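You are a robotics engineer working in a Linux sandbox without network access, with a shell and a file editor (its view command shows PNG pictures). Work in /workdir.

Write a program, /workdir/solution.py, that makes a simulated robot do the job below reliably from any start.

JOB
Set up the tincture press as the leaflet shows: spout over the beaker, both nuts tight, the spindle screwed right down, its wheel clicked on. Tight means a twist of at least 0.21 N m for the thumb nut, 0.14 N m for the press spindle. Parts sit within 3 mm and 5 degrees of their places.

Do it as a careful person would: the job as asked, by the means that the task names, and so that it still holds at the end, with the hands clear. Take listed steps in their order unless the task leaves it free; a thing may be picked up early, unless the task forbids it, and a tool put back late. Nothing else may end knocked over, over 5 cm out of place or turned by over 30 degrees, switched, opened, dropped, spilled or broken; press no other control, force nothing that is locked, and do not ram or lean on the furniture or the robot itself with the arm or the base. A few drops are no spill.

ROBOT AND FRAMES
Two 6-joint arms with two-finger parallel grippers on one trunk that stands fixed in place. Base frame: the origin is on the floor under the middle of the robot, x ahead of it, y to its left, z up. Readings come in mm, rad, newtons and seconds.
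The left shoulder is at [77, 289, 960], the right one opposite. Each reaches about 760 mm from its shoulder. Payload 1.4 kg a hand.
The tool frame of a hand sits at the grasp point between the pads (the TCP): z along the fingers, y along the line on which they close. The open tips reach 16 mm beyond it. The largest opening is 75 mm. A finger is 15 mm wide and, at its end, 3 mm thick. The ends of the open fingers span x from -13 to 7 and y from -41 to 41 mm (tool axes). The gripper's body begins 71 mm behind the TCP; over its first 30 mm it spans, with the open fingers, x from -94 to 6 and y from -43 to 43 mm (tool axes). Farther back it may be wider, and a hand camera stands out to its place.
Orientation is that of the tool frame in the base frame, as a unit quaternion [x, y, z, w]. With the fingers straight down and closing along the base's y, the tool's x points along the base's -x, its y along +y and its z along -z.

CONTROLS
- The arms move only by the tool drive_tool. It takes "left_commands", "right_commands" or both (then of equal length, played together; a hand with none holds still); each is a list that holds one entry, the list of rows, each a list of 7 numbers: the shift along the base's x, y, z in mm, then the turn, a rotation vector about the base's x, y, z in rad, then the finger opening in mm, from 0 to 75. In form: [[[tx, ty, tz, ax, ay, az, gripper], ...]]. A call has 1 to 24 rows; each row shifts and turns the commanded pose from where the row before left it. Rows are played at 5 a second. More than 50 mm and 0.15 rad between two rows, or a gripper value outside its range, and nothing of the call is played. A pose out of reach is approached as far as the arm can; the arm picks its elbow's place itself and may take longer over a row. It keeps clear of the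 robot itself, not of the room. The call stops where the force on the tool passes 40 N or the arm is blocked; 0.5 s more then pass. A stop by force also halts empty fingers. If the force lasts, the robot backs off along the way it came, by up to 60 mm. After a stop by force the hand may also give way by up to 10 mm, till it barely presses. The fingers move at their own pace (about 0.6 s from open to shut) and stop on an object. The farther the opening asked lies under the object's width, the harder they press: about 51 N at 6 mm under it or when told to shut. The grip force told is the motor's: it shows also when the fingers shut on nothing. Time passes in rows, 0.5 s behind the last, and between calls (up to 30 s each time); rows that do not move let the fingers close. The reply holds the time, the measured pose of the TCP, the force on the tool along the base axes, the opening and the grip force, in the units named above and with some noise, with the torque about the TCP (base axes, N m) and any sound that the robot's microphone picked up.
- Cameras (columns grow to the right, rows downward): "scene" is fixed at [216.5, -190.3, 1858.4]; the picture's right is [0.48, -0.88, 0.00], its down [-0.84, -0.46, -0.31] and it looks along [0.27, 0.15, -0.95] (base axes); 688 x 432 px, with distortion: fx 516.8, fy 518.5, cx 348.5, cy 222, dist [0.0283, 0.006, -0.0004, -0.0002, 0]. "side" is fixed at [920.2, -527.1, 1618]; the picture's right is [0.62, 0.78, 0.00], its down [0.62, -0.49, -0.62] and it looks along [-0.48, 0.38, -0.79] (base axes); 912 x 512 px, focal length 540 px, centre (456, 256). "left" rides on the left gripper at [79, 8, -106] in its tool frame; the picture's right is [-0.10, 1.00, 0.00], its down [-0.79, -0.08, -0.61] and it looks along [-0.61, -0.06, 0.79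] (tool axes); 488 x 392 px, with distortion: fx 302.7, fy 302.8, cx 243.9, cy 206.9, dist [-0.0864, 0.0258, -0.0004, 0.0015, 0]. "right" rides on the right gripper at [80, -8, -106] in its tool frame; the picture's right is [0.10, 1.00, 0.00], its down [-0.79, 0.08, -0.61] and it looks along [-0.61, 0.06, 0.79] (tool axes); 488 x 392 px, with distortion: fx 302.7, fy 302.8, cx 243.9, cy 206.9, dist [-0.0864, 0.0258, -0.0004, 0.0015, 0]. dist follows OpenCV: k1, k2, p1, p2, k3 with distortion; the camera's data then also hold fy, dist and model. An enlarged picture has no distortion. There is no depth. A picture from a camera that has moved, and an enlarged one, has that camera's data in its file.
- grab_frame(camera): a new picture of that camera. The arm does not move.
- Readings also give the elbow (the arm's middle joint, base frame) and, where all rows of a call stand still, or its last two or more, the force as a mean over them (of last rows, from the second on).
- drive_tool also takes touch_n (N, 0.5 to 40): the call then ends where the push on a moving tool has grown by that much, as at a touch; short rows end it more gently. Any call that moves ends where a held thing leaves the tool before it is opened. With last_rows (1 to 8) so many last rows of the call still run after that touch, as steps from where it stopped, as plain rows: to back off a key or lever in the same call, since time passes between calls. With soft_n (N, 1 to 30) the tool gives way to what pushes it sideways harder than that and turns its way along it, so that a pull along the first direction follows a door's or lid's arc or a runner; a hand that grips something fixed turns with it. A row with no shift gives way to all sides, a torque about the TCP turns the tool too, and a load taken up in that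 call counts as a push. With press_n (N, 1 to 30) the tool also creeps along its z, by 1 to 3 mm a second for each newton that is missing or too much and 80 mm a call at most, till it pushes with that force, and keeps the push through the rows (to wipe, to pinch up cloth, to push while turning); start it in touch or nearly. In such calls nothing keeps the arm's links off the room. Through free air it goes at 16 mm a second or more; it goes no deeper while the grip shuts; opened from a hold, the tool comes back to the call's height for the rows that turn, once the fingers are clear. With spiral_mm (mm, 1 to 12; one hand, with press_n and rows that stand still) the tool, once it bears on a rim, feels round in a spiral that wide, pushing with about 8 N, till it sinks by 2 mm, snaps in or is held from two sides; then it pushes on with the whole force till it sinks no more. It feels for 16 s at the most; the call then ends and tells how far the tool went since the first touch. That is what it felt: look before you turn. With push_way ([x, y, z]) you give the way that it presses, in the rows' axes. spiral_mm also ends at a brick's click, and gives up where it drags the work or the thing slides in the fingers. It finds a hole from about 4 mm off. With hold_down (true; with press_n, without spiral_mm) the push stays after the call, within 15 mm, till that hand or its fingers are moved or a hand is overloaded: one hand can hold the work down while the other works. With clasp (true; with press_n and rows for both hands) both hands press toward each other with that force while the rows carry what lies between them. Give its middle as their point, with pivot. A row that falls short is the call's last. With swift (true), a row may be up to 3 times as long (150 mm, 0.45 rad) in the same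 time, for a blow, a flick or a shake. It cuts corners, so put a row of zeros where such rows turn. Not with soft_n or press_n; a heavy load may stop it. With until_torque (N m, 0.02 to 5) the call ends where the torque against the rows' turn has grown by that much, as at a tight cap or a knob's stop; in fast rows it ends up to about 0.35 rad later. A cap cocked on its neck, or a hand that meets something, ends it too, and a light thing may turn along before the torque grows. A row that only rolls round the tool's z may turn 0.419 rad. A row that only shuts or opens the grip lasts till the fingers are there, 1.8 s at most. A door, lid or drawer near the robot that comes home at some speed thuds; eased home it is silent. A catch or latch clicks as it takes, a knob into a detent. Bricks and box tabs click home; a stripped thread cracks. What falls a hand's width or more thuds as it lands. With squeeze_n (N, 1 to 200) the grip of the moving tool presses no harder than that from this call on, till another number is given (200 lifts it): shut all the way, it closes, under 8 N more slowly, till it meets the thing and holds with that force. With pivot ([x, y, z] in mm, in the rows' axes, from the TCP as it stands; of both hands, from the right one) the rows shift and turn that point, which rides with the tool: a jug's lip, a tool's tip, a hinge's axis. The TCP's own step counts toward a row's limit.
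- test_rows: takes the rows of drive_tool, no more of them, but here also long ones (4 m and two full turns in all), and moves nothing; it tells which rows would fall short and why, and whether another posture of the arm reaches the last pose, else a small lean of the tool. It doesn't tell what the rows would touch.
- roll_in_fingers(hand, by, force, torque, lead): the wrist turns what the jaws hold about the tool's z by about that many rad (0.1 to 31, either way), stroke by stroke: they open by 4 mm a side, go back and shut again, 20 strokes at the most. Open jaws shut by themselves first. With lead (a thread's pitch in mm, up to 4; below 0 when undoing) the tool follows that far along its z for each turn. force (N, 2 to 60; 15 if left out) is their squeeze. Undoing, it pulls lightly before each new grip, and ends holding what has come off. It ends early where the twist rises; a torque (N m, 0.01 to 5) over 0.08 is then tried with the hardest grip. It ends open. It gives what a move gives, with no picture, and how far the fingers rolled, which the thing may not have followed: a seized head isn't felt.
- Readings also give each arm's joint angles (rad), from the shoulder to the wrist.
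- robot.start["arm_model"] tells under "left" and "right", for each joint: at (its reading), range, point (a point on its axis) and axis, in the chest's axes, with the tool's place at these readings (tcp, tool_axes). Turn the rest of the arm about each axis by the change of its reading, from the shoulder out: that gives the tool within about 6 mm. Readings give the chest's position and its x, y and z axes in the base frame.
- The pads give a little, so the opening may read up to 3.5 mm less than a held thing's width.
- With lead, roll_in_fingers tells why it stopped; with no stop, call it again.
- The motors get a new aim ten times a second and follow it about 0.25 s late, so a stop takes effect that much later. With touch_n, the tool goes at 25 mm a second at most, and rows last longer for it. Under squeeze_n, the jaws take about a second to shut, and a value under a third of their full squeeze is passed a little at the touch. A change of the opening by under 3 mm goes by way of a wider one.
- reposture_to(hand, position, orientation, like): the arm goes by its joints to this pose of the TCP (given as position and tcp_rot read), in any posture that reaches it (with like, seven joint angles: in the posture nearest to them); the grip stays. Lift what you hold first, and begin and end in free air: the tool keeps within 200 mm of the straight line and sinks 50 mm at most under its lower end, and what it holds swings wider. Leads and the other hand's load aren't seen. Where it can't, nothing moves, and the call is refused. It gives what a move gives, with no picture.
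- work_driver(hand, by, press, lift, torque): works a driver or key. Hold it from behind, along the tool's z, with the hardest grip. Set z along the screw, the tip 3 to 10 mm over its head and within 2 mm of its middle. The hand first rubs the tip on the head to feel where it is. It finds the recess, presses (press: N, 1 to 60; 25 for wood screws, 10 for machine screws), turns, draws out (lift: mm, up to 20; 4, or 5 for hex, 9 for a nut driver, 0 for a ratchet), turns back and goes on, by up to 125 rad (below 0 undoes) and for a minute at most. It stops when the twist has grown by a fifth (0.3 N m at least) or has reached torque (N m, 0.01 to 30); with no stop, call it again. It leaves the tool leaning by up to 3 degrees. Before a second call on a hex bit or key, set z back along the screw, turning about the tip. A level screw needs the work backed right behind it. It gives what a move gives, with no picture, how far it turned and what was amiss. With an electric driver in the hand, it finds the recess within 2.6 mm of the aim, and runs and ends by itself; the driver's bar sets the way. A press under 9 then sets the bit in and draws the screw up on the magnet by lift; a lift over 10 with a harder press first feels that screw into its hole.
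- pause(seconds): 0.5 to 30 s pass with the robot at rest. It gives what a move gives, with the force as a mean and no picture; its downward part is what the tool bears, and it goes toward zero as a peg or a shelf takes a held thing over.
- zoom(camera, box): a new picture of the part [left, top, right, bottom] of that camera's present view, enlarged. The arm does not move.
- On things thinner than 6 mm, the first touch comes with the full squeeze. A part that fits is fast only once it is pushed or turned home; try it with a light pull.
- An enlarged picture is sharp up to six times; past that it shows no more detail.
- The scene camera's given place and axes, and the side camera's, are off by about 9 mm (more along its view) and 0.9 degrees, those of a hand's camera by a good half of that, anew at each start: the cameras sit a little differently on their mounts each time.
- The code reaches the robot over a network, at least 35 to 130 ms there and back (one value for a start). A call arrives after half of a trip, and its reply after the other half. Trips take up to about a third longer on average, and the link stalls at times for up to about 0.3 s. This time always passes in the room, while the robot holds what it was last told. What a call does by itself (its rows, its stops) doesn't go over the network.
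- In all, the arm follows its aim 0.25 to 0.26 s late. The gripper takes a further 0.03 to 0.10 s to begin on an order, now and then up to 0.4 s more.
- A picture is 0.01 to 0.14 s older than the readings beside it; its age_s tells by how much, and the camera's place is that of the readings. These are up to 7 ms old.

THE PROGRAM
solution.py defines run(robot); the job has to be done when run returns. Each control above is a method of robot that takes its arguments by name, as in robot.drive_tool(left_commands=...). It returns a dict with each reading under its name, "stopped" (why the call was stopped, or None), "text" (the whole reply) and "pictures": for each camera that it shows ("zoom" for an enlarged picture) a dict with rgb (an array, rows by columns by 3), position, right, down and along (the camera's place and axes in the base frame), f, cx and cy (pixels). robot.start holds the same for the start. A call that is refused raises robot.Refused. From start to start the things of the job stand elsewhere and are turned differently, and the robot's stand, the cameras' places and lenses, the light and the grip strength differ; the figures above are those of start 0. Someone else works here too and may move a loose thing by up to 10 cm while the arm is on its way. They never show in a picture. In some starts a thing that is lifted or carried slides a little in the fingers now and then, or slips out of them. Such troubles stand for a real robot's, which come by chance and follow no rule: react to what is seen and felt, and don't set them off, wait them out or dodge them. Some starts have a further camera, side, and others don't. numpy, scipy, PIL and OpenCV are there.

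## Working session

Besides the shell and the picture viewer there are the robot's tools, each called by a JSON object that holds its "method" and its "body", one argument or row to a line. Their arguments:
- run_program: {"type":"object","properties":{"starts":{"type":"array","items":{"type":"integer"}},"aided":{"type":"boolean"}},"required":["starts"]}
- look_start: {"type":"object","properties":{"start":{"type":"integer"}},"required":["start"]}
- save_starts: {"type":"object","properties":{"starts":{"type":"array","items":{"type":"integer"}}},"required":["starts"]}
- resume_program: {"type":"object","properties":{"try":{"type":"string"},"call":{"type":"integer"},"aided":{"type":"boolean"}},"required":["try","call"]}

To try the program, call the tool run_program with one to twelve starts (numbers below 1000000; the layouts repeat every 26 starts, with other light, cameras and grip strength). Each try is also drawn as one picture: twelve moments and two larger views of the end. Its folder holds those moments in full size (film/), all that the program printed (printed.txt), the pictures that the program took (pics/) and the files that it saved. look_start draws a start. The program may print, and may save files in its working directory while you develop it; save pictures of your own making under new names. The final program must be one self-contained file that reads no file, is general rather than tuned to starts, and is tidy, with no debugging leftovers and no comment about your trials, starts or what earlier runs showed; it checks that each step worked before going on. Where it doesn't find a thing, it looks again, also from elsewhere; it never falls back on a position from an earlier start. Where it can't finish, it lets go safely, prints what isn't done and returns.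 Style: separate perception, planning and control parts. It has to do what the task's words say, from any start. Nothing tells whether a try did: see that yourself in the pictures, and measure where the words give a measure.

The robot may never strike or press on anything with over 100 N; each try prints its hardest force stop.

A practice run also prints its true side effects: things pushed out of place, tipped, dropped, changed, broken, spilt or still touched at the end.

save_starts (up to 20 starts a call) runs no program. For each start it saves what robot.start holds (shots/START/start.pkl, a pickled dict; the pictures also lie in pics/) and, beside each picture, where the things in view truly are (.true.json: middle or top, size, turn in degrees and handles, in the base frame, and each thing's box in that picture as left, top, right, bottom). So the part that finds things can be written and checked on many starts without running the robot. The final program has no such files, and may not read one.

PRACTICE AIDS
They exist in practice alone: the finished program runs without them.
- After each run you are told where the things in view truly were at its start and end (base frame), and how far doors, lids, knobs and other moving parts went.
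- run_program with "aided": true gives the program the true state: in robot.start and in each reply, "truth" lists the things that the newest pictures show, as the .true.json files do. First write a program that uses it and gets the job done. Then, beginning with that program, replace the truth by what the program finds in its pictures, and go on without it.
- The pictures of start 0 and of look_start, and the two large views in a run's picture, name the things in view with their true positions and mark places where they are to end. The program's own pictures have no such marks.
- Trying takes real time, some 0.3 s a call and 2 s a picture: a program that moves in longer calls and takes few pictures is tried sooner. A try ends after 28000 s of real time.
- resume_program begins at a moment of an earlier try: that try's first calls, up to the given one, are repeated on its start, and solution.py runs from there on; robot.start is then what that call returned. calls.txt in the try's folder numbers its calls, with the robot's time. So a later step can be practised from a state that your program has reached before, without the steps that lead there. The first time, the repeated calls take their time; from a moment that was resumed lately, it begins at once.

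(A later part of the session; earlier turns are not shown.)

```bash
cd /workdir; for r in 122 117 104 107; do echo == $r; grep "SETBACK\|TROUBLE\|TEXT\|HEMMED" runs/038_start$r/log.txt | grep -v "torque grew" | cut -c1-170; grep "tighten" runs/038_start$r/log.txt | cut -c1-170; grep " placed " runs/038_start$r/log.txt | awk '{print $5}' | tr '\n' ' '; echo; done
```

```text
== 122
[535 t954 r1882] SETBACK the nut cannot be taken as planned
[716 t1306 r2477] TEXT the left tool went since the first touch: [0.2, 0.2, -1.6]
[822 t1500 r2866] TEXT heard: snap
[525 t935 r1861] tighten [18. 13. 16. 26. 24. 22. 28. 33. 35.] turned 191 [ 4.6 -3.2  2.8] lag6 -45.5
[674 t1220 r2347] tighten [ 8. 16. 21. 19. 32. 28. 21. 39. 45.] turned 169 [-5.2  2.4 -0.2] lag6 -57.2
[797 t1460 r2798] tighten [10. 13. 10. 15. 14. 16. 21. 14. 23. 28.] turned 228 [ 4.9 -3.9  2.6] lag6 -28.9
0.83 0.80 0.55 0.62 0.57 0.76 0.82 0.74 0.74 0.67 0.65 0.63 0.61 0.54 0.61 0.56 
== 117
[437 t863 r1640] SETBACK the sleeve does not go in
[480 t955 r1765] SETBACK the sleeve cannot be taken as planned
[573 t1114 r2005] TEXT the right tool went since the first touch: [-1.1, 0.5, -77.6]
[863 t1698 r3177] TEXT the right tool went since the first touch: [0.0, -0.1, -1.9]
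[962 t1882 r3550] TEXT heard: snap
[712 t1399 r2565] tighten [17. 20. 19. 26. 29. 32. 40.] turned 133 [-0.4 -1.3  1.4] lag6 46.9
[842 t1653 r3095] tighten [43. 40.] turned 11 [7.8 3.9 2. ] lag6 50.3
[940 t1851 r3488] tighten [17. 17. 18. 24. 21.] turned 108 [5.3 3.  1.9] lag6 25.3
0.90 0.80 0.46 0.69 0.53 0.76 0.75 0.71 0.74 0.57 0.62 0.66 0.64 0.60 0.60 0.60 
== 104
[108 t244 r566] TROUBLE stopped in row 15 (left hand): the held thing left the tool; the commanded pose is now the measured one
[411 t761 r1365] TEXT the right tool went since the first touch: [0.2, 0.1, -0.7]
[421 t785 r1417] TEXT the right tool went since the first touch: [0.5, 7.5, -75.7]
[451 t850 r1557] TEXT the right tool went since the first touch: [-1.0, 7.1, -73.9]
[470 t895 r1643] TEXT the right tool went since the first touch: [1.6, 4.2, -76.1]
[821 t1593 r2849] SETBACK the spindle has slipped out of the fingers
[869 t1685 r2997] TEXT the left tool went since the first touch: [-0.1, 0.0, -1.6]
[987 t1920 r3405] TEXT heard: snap
[680 t1308 r2312] tighten [12. 14. 23. 23. 23. 31. 33.] turned 136 [ 4.  -2.7  2.8] lag6 -46.7
[806 t1569 r2818] tighten [14. 17. 21. 20. 19. 24. 23. 30. 34.] turned 174 [-2.3  2.1 -0.9] lag6 -53.6
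[945 t1840 r3282] tighten [ 9. 15. 17. 20. 19. 20. 19. 19. 19. 55.] turned 198 [ 5.7 -3.5  2.6] lag6 -58.8
0.88 0.80 0.56 0.64 0.58 0.74 0.86 0.81 0.78 0.66 0.67 0.62 0.58 0.58 0.59 0.71 
== 107
[499 t918 r1763] tighten [19. 17. 16. 20. 30. 38.] turned 114 [-8.1  2.2 -0.2] lag6 -39.9
[629 t1173 r2215] tighten [ 4. 14. 23. 21. 28. 31. 35.] turned 136 [4.8 1.3 0.5] lag6 46.4
[734 t1376 r2595] tighten [18.  8. 14. 11. 13. 19. 14. 17. 20. 14. 28. 39.] turned 264 [ 2.8 -4.6  0.9] lag6 -46.4
0.79 0.77 0.53 0.70 0.50 0.64 0.70 0.77 0.74 0.69 0.67 0.72 0.67 0.61 0.58 0.69 
```

```bash
cd /workdir && ls runs 2>/dev/null | tail -20; ls; wc -l src/*.py
```

```text
034_start18
034_start19
034_start20
035_start18
036_start18
037_start21
037_start22
037_start23
037_start24
037_start25
037_start44
038_start104
038_start107
038_start109
038_start114
038_start117
038_start122
039_start109
039_start114
039_start36
dev
pics
runs
shots
solution.py
src
start0
    29 src/00_head.py
   417 src/10_geom.py
   347 src/20_vision.py
   205 src/30_survey.py
   193 src/40_kin.py
   599 src/50_plan.py
   298 src/60_arm.py
   313 src/70_room.py
   393 src/80_skills.py
   205 src/90_job.py
  2999 total
```

```bash
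cd /workdir && cat dev/build.py && cat dev/hcommon.py && cat dev/h8.py && cat src/60_arm.py
```

```text
import sys,glob,re
final='--final' in sys.argv
src=''.join(open(f).read() for f in sorted(glob.glob('/workdir/src/*.py')))
if final:
    src=''.join(l for l in src.splitlines(True) if '#DBG' not in l).rstrip('\n')+'\n'
else:
    src+='\n'+open('/workdir/dev/dbg.py').read()
    for a in sys.argv[1:]: src+='\n'+(open(a).read() if a.endswith('.py') else a+'\n')
open('/workdir/solution.py','w').write(src); compile(src,'solution.py','exec'); print(len(src.splitlines()),'lines')
import json,glob,traceback
KIND={'press base':'base','porcelain beaker':'beaker','little strainer':'strainer','drip pan':'pan','punched basket':'basket','herb pouch':'pouch','wooden ram':'ram','spacer sleeve':'sleeve','cross bar':'bar','thumb nut':'nut','press spindle':'spindle','hand wheel':'wheel','tincture press leaflet':'leaflet','basket parts board':'board','screw parts board':'board'}
def from_truth(ts):
    out=[]
    for t in ts:
        k=KIND.get(t['name'])
        if not k: continue
        p=shift(*t['centre'][:2],740 if k in('board','base','leaflet') else t['foot_top_z'][0])@spin('z',np.radians(t['yaw']))
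        if k=='pan': p=p@shift(y=12.3)
        if k=='bar': pass
        out.append(Thing(k,p))
    return out
def layout_truth(s):
    T={}
    for f in glob.glob(f'/workdir/shots/{s%26}/pics/*.true.json'):
        for t in json.load(open(f))['things']: T[(t['name'],tuple(t['centre']))]=t
    return list(T.values())
def start_no(): return int(os.getcwd().split('start')[-1].split('_')[0].split('/')[0])
def restore(job,path):
    st=pickle.load(open(path,'rb')); job.things=[Thing(k,p) for k,p in st['things']]; job.press=[job.things[i] for i in st['press']]; job.base=job.press[0]
    job.sightings,job.stands=st['sightings'],st['stands']
    for s,a in job.arms.items(): e,m,a.slack,a.aim,a.opening=st["arms"][s]; a.model=ArmModel(s,e,m)
    job.load=st['load'] and Thing(*st['load']); job.grip=st['grip'] and Grip(*st['grip']); D.n=int(path.split('ck_')[-1][:-4])
    for k,v in st.get('extra',{}).items(): setattr(job,k,v)
def side_look(job,point,tag,things=()):
    cam='side' if 'side' in job.rig.robot.start['pictures'] else 'scene'; lens=job.rig.robot.start['pictures'][cam]; w=Picture(lens['rgb'],lens['f'],(lens['cx'],lens['cy']),given_camera_pose(lens))
    d=job.rig.zoom(cam,w.pixels(point),6); return D.pic(tag,Picture(d['rgb'],d['f'],(d['cx'],d['cy']),w.pose),things)
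def true_of(job,kind,near):
    c=[t for t in D.truth if KIND.get(t['name'])==kind]
    if c: t=min(c,key=lambda t:norm(np.array(t['centre'])-near)); return t['centre'],t['foot_top_z'],'yaw',t['yaw'],'tilt',t['tilt']

def resumed(robot,run,n):
    st=pickle.load(open(f'/workdir/runs/{run}/start.pkl','rb')); robot.start=dict(robot.start); robot.start['pictures']=st
    job=Job(robot); restore(job,f'/workdir/runs/{run}/ck_{n}.pkl'); return job
def keep_start(robot): pickle.dump(robot.start['pictures'],open('start.pkl','wb'))
def brief(r): return ' | '.join(l for l in r['text'].splitlines() if not l.startswith(('left_','right_','chest','t:','truth','left joints allow','right joints allow')))[:500]
def brief(r): return ' | '.join(l for l in r['text'].splitlines() if not l.startswith(('left_','right_','chest','t:','truth','left joints allow','right joints allow')))[:400]
def d_true(thing):
    c=[t for t in getattr(D,'truth',None) or [] if KIND.get(t['name'])==thing.kind]
    if not c: return ''
    t=min(c,key=lambda t:norm(np.array(t['centre'])-thing.middle)); return 'TRUE %s %s y%d t%d'%([int(v) for v in t['centre']],[int(v) for v in t['foot_top_z']],t['yaw'],t['tilt'])
def d_save(job,tag):
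    st=dict(things=[(t.kind,t.pose) for t in job.things],press=[job.things.index(t) for t in job.press],placed=job.placed and job.things.index(job.placed),sightings=job.sightings,stands=job.stands,
      arms={s:(a.model.error,a.model.mount,a.slack,a.aim,a.opening) for s,a in job.arms.items()},cameras=job.cameras,aligned=job.aligned,done=len(job.done))
    pickle.dump(st,open('ck_%d.pkl'%D.n,'wb')); D.p('CHECKPOINT',tag,D.n,'cpu %.0f'%time.process_time()); pickle.dump(D.tr,open('track.pkl','wb'))
def step_done(job,step):
    part=job.press[-1]; D.p('DONE',step.name,d_true(part),'want',part.middle); d_save(job,step.kind)
_call=D.call
def d_call(name,args,reply):
    _call(name,args,reply)
    if name!='zoom' and not reply.get('stopped'):
        b=' | '.join(l for l in brief(reply).split(' | ') if l and not l.startswith(('stops so far','hardest press')))
        if b: D.p('TEXT',b)
D.brief,D.true,D.save,D.step_done,D.call=brief,d_true,d_save,step_done,d_call
_persist=Job.persist
def persist(job,step,action):
    def act():
        try: return action()
        except Setback: d_save(job,'setback'); raise
    return _persist(job,step,act)
Job.persist=persist
_run=run
def run(robot):
    keep_start(robot)
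    try: _run(robot)
    except Exception: D.p(traceback.format_exc()); print(traceback.format_exc()[-300:])
    print(D.n,round(D.t),round(time.time()-D.t0))
# ======================================================================================
# Control: the arms and the cameras
# ======================================================================================

FRICTION_LAG = np.array([4.5, 13, 8, 6.5, 6.5, 5.5]) / 1000
STICK_SLIP = np.array([2, 2.5, 3.5, 3.5, 2.5, 2]) / 1000
STIFFNESS = np.array([200.0, 200.0, 200.0, 10.0, 10.0, 10.0])
WEIGHTS = {'beaker': 0.65, 'strainer': 0.2, 'pan': 0.9, 'basket': 2.0, 'pouch': 0.5, 'ram': 0.4, 'sleeve': 0.65,
           'bar': 2.0, 'nut': 0.4, 'spindle': 1.4, 'wheel': 0.6}
ROWS_A_CALL = 24
MISHAPS = 'out of reach', 'leant on something'


class Rig:
    """The robot with its two arms; every reply's readings are passed on to them."""

    def __init__(self, robot):
        self.robot = robot
        self.arms = {side: Arm(self, side, robot.start) for side in ('left', 'right')}

    def call(self, name, **arguments):
        try:
            reply = getattr(self.robot, name)(**arguments)
        except self.robot.Refused as refusal:
            raise Setback(f'{name} was refused: {refusal}') from None
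        D.call(name, arguments, reply) #DBG
        for arm in self.arms.values():
            if f'{arm.side}_position' in reply:
                arm.note(reply)
        return reply

    def lens(self, camera, pose):
        """A camera's whole view from a pose, good for its geometry only."""
        data = self.robot.start['pictures'][camera]
        return Picture(data['rgb'], data['f'], (data['cx'], data['cy']), pose)

    def zoom(self, camera, pixel, magnification):
        """An enlarged picture round a pixel of the camera's whole view."""
        size = np.array(self.robot.start['pictures'][camera]['rgb'].shape[1::-1])
        half = size / 2 / np.clip(magnification, 1, 6)
        middle = np.clip(pixel, half, size - half)
        box = [int(round(v)) for v in (*(middle - half), *(middle + half))]
        return self.call('zoom', camera=camera, box=box)['pictures']['zoom']


class Arm:
    """Moves one arm to true poses, making up for its calibrated errors and for the friction in its joints.

    load is the part that the hand holds, posed in tool axes, and grip the way in which it is held;
    tried is the grip that is to blame if something goes wrong now.
    """

    def __init__(self, rig, side, start):
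        self.rig, self.side = rig, side
        self.nominal = ArmModel(side, 0 * USUAL_ERROR)
        self.model = ArmModel(side, USUAL_ERROR)
        self.read, self.slack, self.sounds = None, np.zeros(6), []
        self.note(start)
        self.forget_aim()
        self.opening = 75.0
        self.load = self.grip = self.tried = None
        self.model.mount = inverse(self.nominal.tool(self.read)) @ given_camera_pose(start['pictures'][side])

    def note(self, reply):
        read = np.array(reply[f'{self.side}_joint angles'], float)[[0, 1, 3, 4, 5, 6]]
        slope = self.nominal.jacobian(read)[3:]
        read += slope.T @ np.linalg.solve(slope @ slope.T + 150 ** 2 * np.eye(3),
                                          reply[f'{self.side}_position'] - place(self.nominal.tool(read)))
        if self.read is not None:
            self.slack = np.clip(self.slack + (read - self.read) / np.maximum(self.model.error[PLAY], 1e-3), -1, 1)
        self.read = read
        self.torques = self.model.load(read + self.model.error[OFFSET])
        self.width = reply[f'{self.side}_gripper_width']
        self.force = np.array(reply[f'{self.side}_contact_force'])
        self.moment = np.array(reply[f'{self.side}_moment'])

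    @property
    def q(self):
        return self.read + self.model.bias(self.torques, self.slack)

    @property
    def tool(self):
        return self.model.tool(self.q)

    @property
    def held(self):
        """The load, posed in the base frame."""
        return Thing(self.load.kind, self.tool @ self.load.pose)

    def steps(self, waypoints, pace):
        """True joint angles for each row: pace mm a row at most, easing in and out."""
        corners = np.vstack([self.q, waypoints])
        marks = np.r_[0, np.cumsum(sweep(corners[1:], corners[:-1]))]
        rows = []
        for a, b, start, stop in zip(corners, corners[1:], marks, marks[1:]):
            fine = self.model.tool(a + (b - a) * np.linspace(0, 1, 5)[:, None])
            change = as_vector(inverse(fine[:-1]) @ fine[1:])
            size = 4 * max(norm(change[:, 3:], axis=1).max(), 325 * norm(change[:, :3], axis=1).max(), 1e-3)
            done = 0.0
            while done < 1:
                here = start + done * (stop - start)
                left = marks[-1] - here
                done = min(1.0, done + min(pace, 12 + here, 4 + 0.55 * left) / size)
                rows.append(a + (b - a) * done)
        return np.array(rows)

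    def follow(self, waypoints, pace=40.0):
        self.run(self.steps(waypoints, pace))

    def run(self, postures, **options):
        """Goes through true joint angles, a row for each, leading each moving joint by what friction holds it back."""
        way, mark, aims = np.zeros(6), self.q, []
        for q in postures:
            moving = abs(q - mark) > 0.002
            way, mark = np.where(moving, np.sign(q - mark), way), np.where(moving, q, mark)
            read = q - self.model.bias(self.model.load(q), np.where(way != 0, way, self.slack))
            aims.append(np.where(way != 0, read + FRICTION_LAG * way, self.read))
        return self.command(aims, **options)

    def retrace(self, postures):
        """Goes back a little along the postures that it was going through."""
        here = sweep(postures, self.q).argmin()
        with suppress(Blocked):
            self.follow(postures[max(here - 3, 0):here + 1][::-1], 15.0)

    def forget_aim(self):
        self.aim, self.aim_known = self.read.copy(), False

    def reset_aim(self):
        """Makes the motors aim at where the arm is: a stop, a press or a new posture upsets both arms' aims."""
        for arm in self.rig.arms.values():
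            arm.forget_aim()
        aim, tool = self.aim, self.nominal.tool(self.aim)
        with suppress(Setback):
            reply = self.rig.call('reposture_to', hand=self.side, position=place(tool).tolist(),
                                  orientation=Rotation.from_matrix(tool[:3, :3]).as_quat().tolist(),
                                  like=np.insert(aim, 2, 0.0).tolist())
            self.aim, self.aim_known = aim, not reply['stopped']
        D.p('reset aim', self.aim_known, (self.read - self.aim) * 1e3) #DBG

    def droop(self, q):
        """How far the weight of the load bends the joints."""
        if self.load is None:
            return np.zeros(6)
        heights = place(self.nominal.tool(q + 1e-3 * np.eye(7, 6)), self.load.middle)[:, 2]
        return WEIGHTS[self.load.kind] * (heights[6] - heights[:6]) / STIFFNESS

    def command(self, aims, **options):
        """Sends the motors' aims. Returns False if a torque that was asked for ended the motion early."""
        aims = np.clip([aim - self.droop(aim) for aim in aims], JOINT_RANGE[0] + 0.004, JOINT_RANGE[1] - 0.004)
        tools = self.nominal.tool(np.array([self.aim, *aims]))
        turns = Rotation.from_matrix(tools[1:, :3, :3] @ np.swapaxes(tools[:-1, :3, :3], 1, 2)).as_rotvec()
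        rows = np.c_[np.diff(tools[:, :3, 3], axis=0), turns, np.full(len(turns), self.opening)]
        sizes = np.maximum(norm(rows[:, :3], axis=1) / 49.9, norm(turns, axis=1) / 0.1499)
        parts = np.ceil(sizes / (3 if options.get('swift') else 1) + 1e-9).astype(int)
        rows[:, :6] /= parts[:, None]
        rows = np.repeat(rows, parts, axis=0)
        for part in np.array_split(rows, np.ceil(len(rows) / ROWS_A_CALL)):
            reply = self.drive(part.tolist(), **options)
            trouble = reply['stopped'] or next((words for words in MISHAPS if words in reply['text']), None)
            if trouble:
                D.p('TROUBLE', D.brief(reply)) #DBG
                self.reset_aim()
                if 'until_torque' in options and ('torque' in trouble or 'left the tool' in trouble):
                    return False
                raise Blocked(f'the {self.side} arm was stopped: {trouble}')
        self.aim = aims[-1]
        self.come_to_rest()
        D.track(self) #DBG
        return True

    def come_to_rest(self):
        """Waits for an arm that is nearly stretched: it is slow to follow its aim."""
        for _ in range(8 * int(self.read[2] < SUPPLE_ELBOW)):
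            before = self.read
            self.rig.call('pause', seconds=0.5)
            D.p('rest', before[2], (self.read - before) * 1e3) #DBG
            if abs(self.read - before).max() < 0.003:
                return

    def drive(self, rows, **options):
        reply = self.rig.call('drive_tool', **{f'{self.side}_commands': [rows]}, **options)
        self.sounds += [line for line in reply['text'].splitlines() if line.startswith('heard')]
        if self.load and 'left the tool' in (reply['stopped'] or ''):
            kind, self.load = self.load.kind, None
            self.reset_aim()
            raise Setback(f'the {kind} has slipped out of the fingers')
        return reply

    def heard(self, word):
        return any(word in sound for sound in self.sounds)

    def reaches(self, goal):
        return self.model.room(self.model.joints(goal[None]))[0] > 0.02

    def joints(self, tools):
        """Joint angles for tool poses that have to be within reach."""
        q = self.model.joints(tools)
        if not np.isfinite(q).all():
            raise Setback(f'the {self.side} arm does not reach')
        return q

    def line(self, goal):
        """Joint angles along the straight way to a tool pose."""
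        change = as_vector(inverse(self.tool) @ goal)
        tools = between(self.tool, goal, 1 + int(max(norm(change[3:]) / 12, norm(change[:3]) / 0.1)))
        q = self.model.nearest_joints(tools)
        if self.model.room(self.joints(tools)).min() < -0.1 or not np.isfinite(q).all():
            raise Setback(f'the {self.side} arm does not reach')
        return q

    def move(self, goal, pace=15.0):
        self.follow(self.line(goal), pace)

    def back_off(self):
        """Draws the hand back from what lies between its fingers."""
        for back in (35 * UP, -40 * self.tool[:3, 2], 22 * UP):
            if self.reaches(shift(*back) @ self.tool):
                return self.move(shift(*back) @ self.tool)

    def wiggle(self, goal, middle, radius, twist):
        """Circles sideways round a pose and twists about the vertical through middle, to help a part in."""
        beat = np.arange(1, ROWS_A_CALL + 1)
        size, angle = abs(np.sin(np.pi * beat / ROWS_A_CALL)) ** 0.7, beat * 2 * np.pi / 7
        twists = shift(*middle) @ spin('z', twist * size * np.sin(beat * 2 * np.pi / 5)) @ shift(*-middle)
        self.run(self.joints(shift(radius * size * np.cos(angle), radius * size * np.sin(angle)) @ twists @ goal))

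    def press(self, force, **options):
        """Pushes straight down with a force, then eases off."""
        self.drive([[0.0] * 6 + [self.opening]] * 12, press_n=force, push_way=[0, 0, -1], **options)
        D.p('pressed', self.force, D.brief(D.last)) #DBG
        self.reset_aim()

    def error(self, goal, point, q=None):
        """Turn and shift (base axes) from the tool to a pose, taken at a point that rides with the tool."""
        tool = self.model.tool(self.q if q is None else q)
        turn = Rotation.from_matrix(goal[:3, :3] @ np.swapaxes(tool[..., :3, :3], -1, -2)).as_rotvec()
        return np.concatenate([turn, place(goal, point) - place(tool, point)], -1)

    def fine_step(self, goal, point, weights):
        """Joint steps toward a pose. A joint that moves at all stops a little at random, so few are moved."""
        error = self.error(goal, point) * weights
        slope = (error - self.error(goal, point, self.q + 1e-4 * np.eye(6)) * weights).T / 1e-4
        scatter = (slope ** 2).sum(0)
        best = np.inf, None
        for chosen in map(np.array, itertools.product((False, True), repeat=6)):
            step = np.zeros(6)
            columns = slope[:, chosen]
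            step[chosen] = np.linalg.solve(columns.T @ columns + np.diag(0.004 * scatter[chosen]), columns.T @ error)
            cost = ((error - slope @ step) ** 2).sum() + (scatter * chosen * STICK_SLIP ** 2).sum()
            best = min(best, (cost, tuple(step)))
        return np.array(best[1])

    def settle(self, goal, point, weights, within, tries=6):
        """Nudges the tool till its weighted error is small, asking less each time; sticking joints are pushed more."""
        extra = np.zeros(6)
        for count in range(tries):
            D.p('   settle', self.error(goal, point) * [1e3, 1e3, 1e3, 1, 1, 1], norm(self.error(goal, point) * weights)) #DBG
            step = self.fine_step(goal, point, weights)
            if norm(self.error(goal, point) * weights) < within * (1 + count / 3) or not step.any():
                break
            way, before = np.sign(step), self.read
            extra *= extra * way >= 0
            step += self.model.error[PLAY] * (way - self.slack) * abs(way)
            aim = before + step + FRICTION_LAG * way * np.minimum(0.7 + abs(step) / 0.02, 1) + extra * abs(way)
            self.command(np.linspace(before, aim, 3)[1:])
            extra += 0.0035 * way * ((self.read - before) * way < 0.3 * abs(step))

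    def shoulder_step(self, q, point, drop):
        """The step of the shoulder joint alone that lowers a point of the tool by drop."""
        step = np.array([0, 1.0, 0, 0, 0, 0])
        slope = (place(self.model.tool(q), point) - place(self.model.tool(q + 1e-3 * step), point))[2] / 1e-3
        return step * drop / slope

    def sink(self, point, drop):
        """Lowers the tool by the shoulder alone: with the other joints at rest, it strays least."""
        step = self.shoulder_step(self.q, point, drop)
        first = self.read + FRICTION_LAG * np.sign(step) / 2
        self.command(np.linspace(first, self.read + step + FRICTION_LAG * np.sign(step), 5))

    def relax(self):
        """Takes the push off whatever the hand touches."""
        with suppress(Blocked):
            self.command([self.read])

    def set_fingers(self, opening, **options):
        self.opening = float(np.clip(opening, 0, 75))
        if self.drive([[0.0] * 6 + [self.opening]], **options)['stopped']:
            self.reset_aim()

    def picture(self, point, radius):
        """A picture of the hand's camera that holds a ball round the point."""
        mount = self.model.mount
        whole = self.rig.lens(self.side, self.tool @ mount)
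        data = self.rig.zoom(self.side, whole.pixels(point), whole.size[1] / 2 / (radius * whole.scale(point)))
        return Picture(data['rgb'], data['f'], (data['cx'], data['cy']), self.tool @ mount, mount, self.width)
```

```bash
cd /workdir && python3 dev/build.py dev/hcommon.py dev/h8.py && python3 dev/lint.py; rm -rf /tmp/src_ctx13a; cp -r src /tmp/src_ctx13a; df -h /workdir | tail -1; free -m | head -2
```

```text
3090 lines
unused MM
/dev/vda        252G  3.0G   79G   4% /
               total        used        free      shared  buff/cache   available
Mem:            3984         365        3610          13         233        3619
```

{"method": "run_program", "body": {
  "starts": [135,140,131,136,138,141]
}}

```text
start 135: the program ran to its end; ended at 1656 s after 1059 calls; force stops 0; side effects: none; picture: runs/040_start135/film.png
truly, at the start (base frame, mm): press base middle [569.0, -74.0, 834.0], turned -147.0 degrees; porcelain beaker middle [369.0, 9.0, 761.0], turned 161.0 degrees; little strainer middle [381.0, -77.0, 751.0], turned -116.0 degrees; drip pan middle [704.0, 400.0, 751.0], turned 5.0 degrees; punched basket middle [417.0, 320.0, 776.0], turned -91.0 degrees; herb pouch middle [512.0, 317.0, 770.0], turned 2.0 degrees; wooden ram middle [548.0, 148.0, 765.0], turned 100.0 degrees; spacer sleeve middle [497.0, -555.0, 769.0], turned 135.0 degrees; spacer sleeve middle [721.0, -301.0, 777.0], turned 49.0 degrees; cross bar middle [519.0, -312.0, 758.0], turned 83.0 degrees; thumb nut middle [375.0, -328.0, 748.0], turned -69.0 degrees; thumb nut middle [453.0, -362.0, 756.0], turned -23.0 degrees; press spindle middle [605.0, -529.0, 773.0], turned -157.0 degrees; hand wheel middle [427.0, -513.0, 760.0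], turned 123.0 degrees; basket parts board middle [547.0, 221.0, 752.0], turned -91.0 degrees; screw parts board middle [565.0, -395.0, 756.0], turned -90.0 degrees
truly, at the end (base frame, mm): press base middle [438.0, -120.0, 834.0], turned -173.0 degrees; porcelain beaker middle [433.0, -81.0, 775.0], turned -117.0 degrees; little strainer middle [434.0, -81.0, 793.0], turned 0.0 degrees; drip pan middle [440.0, -139.0, 822.0], turned -174.0 degrees; punched basket middle [442.0, -152.0, 848.0], turned -119.0 degrees; herb pouch middle [442.0, -151.0, 842.0], turned -51.0 degrees; wooden ram middle [442.0, -152.0, 881.0], turned 59.0 degrees; spacer sleeve middle [507.0, -143.0, 873.0], turned -179.0 degrees; spacer sleeve middle [376.0, -159.0, 873.0], turned 86.0 degrees; cross bar middle [442.0, -151.0, 912.0], turned 6.0 degrees; thumb nut middle [376.0, -158.0, 926.0], turned -24.0 degrees; thumb nut middle [507.0, -143.0, 926.0], turned 38.0 degrees; press spindle middle [442.0, -151.0, 932.0], turned -54.0 degrees; hand wheel middle [442.0, -151.0, 967.0], turned -46.0 degrees
The press is set up.
1059 1656 2786

start 140: the program ran to its end; ended at 1410 s after 895 calls; force stops 0; side effects: none; picture: runs/040_start140/film.png
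truly, at the start (base frame, mm): press base middle [370.0, 406.0, 834.0], turned -146.0 degrees; porcelain beaker middle [220.0, 484.0, 769.0], turned 16.0 degrees; little strainer middle [294.0, 545.0, 755.0], turned 53.0 degrees; drip pan middle [152.0, 732.0, 759.0], turned 131.0 degrees; punched basket middle [2.0, 496.0, 774.0], turned -63.0 degrees; herb pouch middle [228.0, 626.0, 770.0], turned 15.0 degrees; wooden ram middle [34.0, 600.0, 765.0], turned 145.0 degrees; spacer sleeve middle [672.0, 259.0, 777.0], turned 39.0 degrees; spacer sleeve middle [718.0, 241.0, 777.0], turned -85.0 degrees; cross bar middle [574.0, 145.0, 758.0], turned -83.0 degrees; thumb nut middle [418.0, 126.0, 756.0], turned -100.0 degrees; thumb nut middle [438.0, 53.0, 754.0], turned -55.0 degrees; press spindle middle [746.0, 161.0, 773.0], turned -155.0 degrees; hand wheel middle [529.0, 7.0, 760.0], turned -113.0 degrees; basket parts board middle [153.0, 593.0, 752.0], turned -42.0 degrees; screw parts board middle [560.0, 184.0, 756.0], turned -47.0 degrees
truly, at the end (base frame, mm): press base middle [370.0, 406.0, 834.0], turned -146.0 degrees; porcelain beaker middle [348.0, 437.0, 775.0], turned 85.0 degrees; little strainer middle [348.0, 438.0, 793.0], turned -33.0 degrees; drip pan middle [381.0, 389.0, 822.0], turned -145.0 degrees; punched basket middle [387.0, 379.0, 848.0], turned -21.0 degrees; herb pouch middle [387.0, 380.0, 842.0], turned -25.0 degrees; wooden ram middle [388.0, 379.0, 881.0], turned 76.0 degrees; spacer sleeve middle [333.0, 343.0, 873.0], turned 71.0 degrees; spacer sleeve middle [442.0, 417.0, 873.0], turned -35.0 degrees; cross bar middle [388.0, 380.0, 912.0], turned 34.0 degrees; thumb nut middle [333.0, 343.0, 926.0], turned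 14.0 degrees; thumb nut middle [442.0, 417.0, 926.0], turned -102.0 degrees; press spindle middle [388.0, 380.0, 932.0], turned -32.0 degrees; hand wheel middle [388.0, 380.0, 967.0], turned -43.0 degrees; basket parts board middle [153.0, 593.0, 752.0], turned -42.0 degrees
The press is set up.
895 1410 2667

start 131: the program ran to its end; ended at 1378 s after 893 calls; force stops 0; side effects: none; picture: runs/040_start131/film.png
truly, at the start (base frame, mm): press base middle [314.0, 43.0, 834.0], turned -83.0 degrees; porcelain beaker middle [360.0, 198.0, 769.0], turned -25.0 degrees; little strainer middle [293.0, -99.0, 751.0], turned -165.0 degrees; drip pan middle [497.0, 83.0, 751.0], turned -68.0 degrees; punched basket middle [300.0, 411.0, 776.0], turned -38.0 degrees; herb pouch middle [661.0, 271.0, 762.0], turned 147.0 degrees; wooden ram middle [440.0, 228.0, 765.0], turned -147.0 degrees; spacer sleeve middle [525.0, -300.0, 777.0], turned 72.0 degrees; spacer sleeve middle [454.0, -437.0, 769.0], turned 147.0 degrees; cross bar middle [468.0, -112.0, 750.0], turned -2.0 degrees; thumb nut middle [266.0, -217.0, 756.0], turned -41.0 degrees; thumb nut middle [368.0, -283.0, 756.0], turned 99.0 degrees; press spindle middle [547.0, -416.0, 781.0], turned 165.0 degrees; hand wheel middle [257.0, -351.0, 760.0], turned -80.0 degrees; basket parts board middle [421.0, 321.0, 752.0], turned -90.0 degrees; screw parts board middle [411.0, -290.0, 756.0], turned -91.0 degrees
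truly, at the end (base frame, mm): press base middle [314.0, 43.0, 834.0], turned -83.0 degrees; porcelain beaker middle [276.0, 38.0, 775.0], turned -108.0 degrees; little strainer middle [274.0, 38.0, 793.0], turned -48.0 degrees; drip pan middle [332.0, 45.0, 822.0], turned -83.0 degrees; punched basket middle [345.0, 47.0, 848.0], turned -151.0 degrees; herb pouch middle [345.0, 45.0, 842.0], turned 109.0 degrees; wooden ram middle [345.0, 46.0, 881.0], turned -170.0 degrees; spacer sleeve middle [352.0, -20.0, 873.0], turned 148.0 degrees; spacer sleeve middle [337.0, 112.0, 873.0], turned -152.0 degrees; cross bar middle [345.0, 46.0, 912.0], turned 97.0 degrees; thumb nut middle [352.0, -19.0, 926.0], turned 13.0 degrees; thumb nut middle [337.0, 112.0, 926.0], turned -167.0 degrees; press spindle middle [345.0, 46.0, 932.0], turned -18.0 degrees; hand wheel middle [345.0, 46.0, 967.0], turned -135.0 degrees
The press is set up.
893 1378 2641

start 136: the program ran to its end; ended at 1504 s after 917 calls; force stops 0; side effects: none; picture: runs/040_start136/film.png
truly, at the start (base frame, mm): press base middle [481.0, 142.0, 834.0], turned 96.0 degrees; porcelain beaker middle [278.0, 189.0, 761.0], turned -8.0 degrees; little strainer middle [232.0, 360.0, 751.0], turned -79.0 degrees; drip pan middle [564.0, 507.0, 759.0], turned -31.0 degrees; punched basket middle [500.0, 373.0, 776.0], turned -127.0 degrees; herb pouch middle [393.0, 397.0, 770.0], turned 90.0 degrees; wooden ram middle [285.0, 462.0, 765.0], turned -126.0 degrees; spacer sleeve middle [333.0, 50.0, 769.0], turned 114.0 degrees; spacer sleeve middle [404.0, -125.0, 777.0], turned 6.0 degrees; cross bar middle [435.0, -275.0, 758.0], turned -121.0 degrees; thumb nut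 middle [258.0, -94.0, 756.0], turned 26.0 degrees; thumb nut middle [249.0, -227.0, 756.0], turned 156.0 degrees; press spindle middle [553.0, -238.0, 781.0], turned -33.0 degrees; hand wheel middle [303.0, -308.0, 760.0], turned -167.0 degrees; basket parts board middle [409.0, 417.0, 752.0], turned -92.0 degrees; screw parts board middle [400.0, -188.0, 756.0], turned -87.0 degrees
truly, at the end (base frame, mm): press base middle [454.0, 117.0, 834.0], turned 79.0 degrees; porcelain beaker middle [493.0, 110.0, 775.0], turned 26.0 degrees; little strainer middle [492.0, 110.0, 793.0], turned -11.0 degrees; drip pan middle [435.0, 120.0, 822.0], turned 79.0 degrees; punched basket middle [423.0, 123.0, 848.0], turned 89.0 degrees; herb pouch middle [425.0, 124.0, 842.0], turned 139.0 degrees; wooden ram middle [424.0, 123.0, 881.0], turned -132.0 degrees; spacer sleeve middle [436.0, 188.0, 873.0], turned 163.0 degrees; spacer sleeve middle [410.0, 58.0, 873.0], turned 26.0 degrees; cross bar middle [423.0, 123.0, 912.0], turned 78.0 degrees; thumb nut middle [437.0, 188.0, 926.0], turned 163.0 degrees; thumb nut middle [411.0, 59.0, 926.0], turned -98.0 degrees; press spindle middle [423.0, 123.0, 932.0], turned 97.0 degrees; hand wheel middle [423.0, 123.0, 967.0], turned -76.0 degrees
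The press is set up.
917 1504 2840

start 138: the program ran to its end; ended at 1331 s after 816 calls; force stops 0; side effects: none; picture: runs/040_start138/film.png
truly, at the start (base frame, mm): press base middle [404.0, 27.0, 834.0], turned -37.0 degrees; porcelain beaker middle [409.0, 341.0, 769.0], turned 37.0 degrees; little strainer middle [541.0, 222.0, 751.0], turned -165.0 degrees; drip pan middle [602.0, 422.0, 755.0], turned 22.0 degrees; punched basket middle [515.0, 303.0, 776.0], turned -90.0 degrees; herb pouch middle [371.0, 474.0, 770.0], turned 145.0 degrees; wooden ram middle [518.0, 534.0, 757.0], turned 166.0 degrees; spacer sleeve middle [274.0, -152.0, 777.0], turned 176.0 degrees; spacer sleeve middle [488.0, -403.0, 769.0], turned 96.0 degrees; cross bar middle [440.0, -245.0, 758.0], turned -90.0 degrees; thumb nut middle [385.0, -139.0, 756.0], turned -133.0 degrees; thumb nut middle [283.0, -237.0, 756.0], turned 87.0 degrees; press spindle middle [525.0, -273.0, 781.0], turned -111.0 degrees; hand wheel middle [345.0, -322.0, 760.0], turned -139.0 degrees; basket parts board middle [415.0, 365.0, 752.0], turned -90.0 degrees; screw parts board middle [415.0, -245.0, 756.0], turned -90.0 degrees
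truly, at the end (base frame, mm): press base middle [352.0, 25.0, 834.0], turned -63.0 degrees; porcelain beaker middle [317.0, 8.0, 775.0], turned -117.0 degrees; little strainer middle [318.0, 8.0, 793.0], turned -147.0 degrees; drip pan middle [369.0, 34.0, 822.0], turned -63.0 degrees; punched basket middle [380.0, 39.0, 848.0], turned -153.0 degrees; herb pouch middle [380.0, 39.0, 842.0], turned 124.0 degrees; wooden ram middle [380.0, 38.0, 881.0], turned -122.0 degrees; spacer sleeve middle [410.0, -19.0, 873.0], turned 98.0 degrees; spacer sleeve middle [350.0, 99.0, 873.0], turned 172.0 degrees; cross bar middle [381.0, 39.0, 912.0], turned 117.0 degrees; thumb nut middle [409.0, -20.0, 926.0], turned -80.0 degrees; thumb nut middle [350.0, 98.0, 926.0], turned -174.0 degrees; press spindle middle [381.0, 39.0, 932.0], turned -5.0 degrees; hand wheel middle [381.0, 39.0, 967.0], turned -116.0 degrees
The press is set up.
816 1331 2475

start 141: the program ran to its end; ended at 1583 s after 941 calls; force stops 0; side effects: none; picture: runs/040_start141/film.png
truly, at the start (base frame, mm): press base middle [465.0, -38.0, 834.0], turned -98.0 degrees; porcelain beaker middle [272.0, -10.0, 761.0], turned 177.0 degrees; little strainer middle [333.0, -116.0, 751.0], turned -7.0 degrees; drip pan middle [574.0, 365.0, 759.0], turned 115.0 degrees; punched basket middle [244.0, 313.0, 774.0], turned -99.0 degrees; herb pouch middle [451.0, 436.0, 762.0], turned 94.0 degrees; wooden ram middle [550.0, 166.0, 765.0], turned -54.0 degrees; spacer sleeve middle [492.0, -332.0, 777.0], turned -111.0 degrees; spacer sleeve middle [251.0, -129.0, 769.0], turned 73.0 degrees; cross bar middle [629.0, -409.0, 750.0], turned 85.0 degrees; thumb nut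 middle [287.0, -258.0, 756.0], turned 139.0 degrees; thumb nut middle [266.0, -362.0, 756.0], turned 86.0 degrees; press spindle middle [448.0, -391.0, 781.0], turned 47.0 degrees; hand wheel middle [415.0, -462.0, 760.0], turned -71.0 degrees; screw parts board middle [415.0, -345.0, 756.0], turned -90.0 degrees; basket parts board middle [415.0, 265.0, 752.0], turned -90.0 degrees
truly, at the end (base frame, mm): press base middle [399.0, -110.0, 834.0], turned -62.0 degrees; porcelain beaker middle [365.0, -128.0, 775.0], turned 115.0 degrees; little strainer middle [366.0, -128.0, 793.0], turned 51.0 degrees; drip pan middle [416.0, -100.0, 822.0], turned -62.0 degrees; punched basket middle [426.0, -94.0, 848.0], turned 94.0 degrees; herb pouch middle [426.0, -94.0, 842.0], turned 3.0 degrees; wooden ram middle [425.0, -93.0, 881.0], turned -84.0 degrees; spacer sleeve middle [458.0, -153.0, 873.0], turned -114.0 degrees; spacer sleeve middle [396.0, -37.0, 873.0], turned 40.0 degrees; cross bar middle [427.0, -94.0, 912.0], turned -61.0 degrees; thumb nut middle [458.0, -153.0, 926.0], turned -170.0 degrees; thumb nut middle [395.0, -37.0, 926.0], turned -104.0 degrees; press spindle middle [427.0, -94.0, 932.0], turned 151.0 degrees; hand wheel middle [427.0, -94.0, 967.0], turned -10.0 degrees
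The press is set up.
941 1583 2963
```

```bash
cd /workdir; ls runs/040_start135 | grep -v '^ck_' ; ls dev; for s in 135 140 131 136 138 141; do echo "== $s"; grep -aE "SETBACK|Setback|setback|TROUBLE|TEXT|twist|thud|crack" runs/040_start$s/log.txt | grep -v CHECKPOINT | cut -c1-170 | awk '!/TROUBLE.*torque/' | head -40; done
```

```text
calls.txt
film
film.png
log.txt
pics
pics.pkl
printed.txt
solution.py
start.pkl
track.pkl
build.py
cal0.py
col2.py
dbg.py
dry.py
ed.py
ev.py
fp.py
geo0.py
h1.py
h10.py
h11.py
h2.py
h3.py
h4.py
h5.py
h6.py
h7.py
h8.py
h9.py
hcommon.py
judge.py
kin0.py
lastrun.sh
ld.py
lg.sh
lib0.py
lint.py
mont.py
pan.py
pins.py
pl.py
pl2.py
plot.py
prof.py
sc.py
stitch0.py
sv.py
t1.py
t2.py
t26.py
trk.py
trk2.py
tsv.py
tv.py
tv2.py
tv3.py
vis0.py
wt.py
== 135
[535 t822 r1190] TEXT the right tool went since the first touch: [-0.4, -0.2, -82.4]
[578 t866 r1277] SETBACK the nut is no longer held
[1052 t1646 r2769] TEXT heard: snap
== 140
[172 t292 r528] SETBACK the basket is not where it was
[240 t429 r725] TEXT left hand out of reach, approached as far as the arm can: row 3 (row 3: the arm would meet the robot's body; short by 11.0 mm and 0.0 rad)
[240 t429 r725] TROUBLE left hand out of reach, approached as far as the arm can: row 3 (row 3: the arm would meet the robot's body; short by 11.0 mm and 0.0 rad)
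[241 t430 r726] SETBACK the left arm was stopped: out of reach
[260 t448 r754] SETBACK the basket has slipped out of the fingers
[888 t1400 r2652] TEXT heard: snap
== 131
[608 t983 r1954] TROUBLE stopped in row 12 (left hand): the held thing left the tool; the commanded pose is now the measured one
[642 t1024 r2022] SETBACK the spindle is stuck on the press
[658 t1039 r2045] SETBACK the spindle is not on the press
[682 t1064 r2084] SETBACK the spindle is stuck on the press
[698 t1080 r2109] SETBACK the spindle is not on the press
[723 t1107 r2148] SETBACK the spindle is stuck on the press
[739 t1123 r2171] SETBACK the spindle is not on the press
[886 t1367 r2627] TEXT heard: snap
== 136
[704 t1170 r2255] SETBACK the spindle is stuck on the press
[721 t1186 r2280] SETBACK the spindle is not on the press
== 138
[321 t484 r805] TEXT the right tool went since the first touch: [-0.6, -1.3, -63.3]
[584 t897 r1651] TEXT the left tool went since the first touch: [0.1, 0.0, -2.3]
== 141
[69 t142 r242] SETBACK the strainer is not where it was
[419 t642 r1033] TEXT the right tool went since the first touch: [0.9, 0.2, -1.0]
[428 t664 r1095] TEXT the right tool went since the first touch: [1.0, 0.2, -0.8]
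[442 t698 r1167] TEXT the right tool went since the first touch: [0.9, 0.1, -0.7]
[455 t732 r1243] TEXT the right tool went since the first touch: [0.6, 0.9, -1.0]
[482 t774 r1344] TEXT the right tool went since the first touch: [0.7, -0.3, -73.9]
[487 t781 r1363] SETBACK the sleeve does not go in
[525 t834 r1453] TEXT the left tool went since the first touch: [-0.2, 1.0, -82.8]
[934 t1573 r2951] TEXT heard: snap
```

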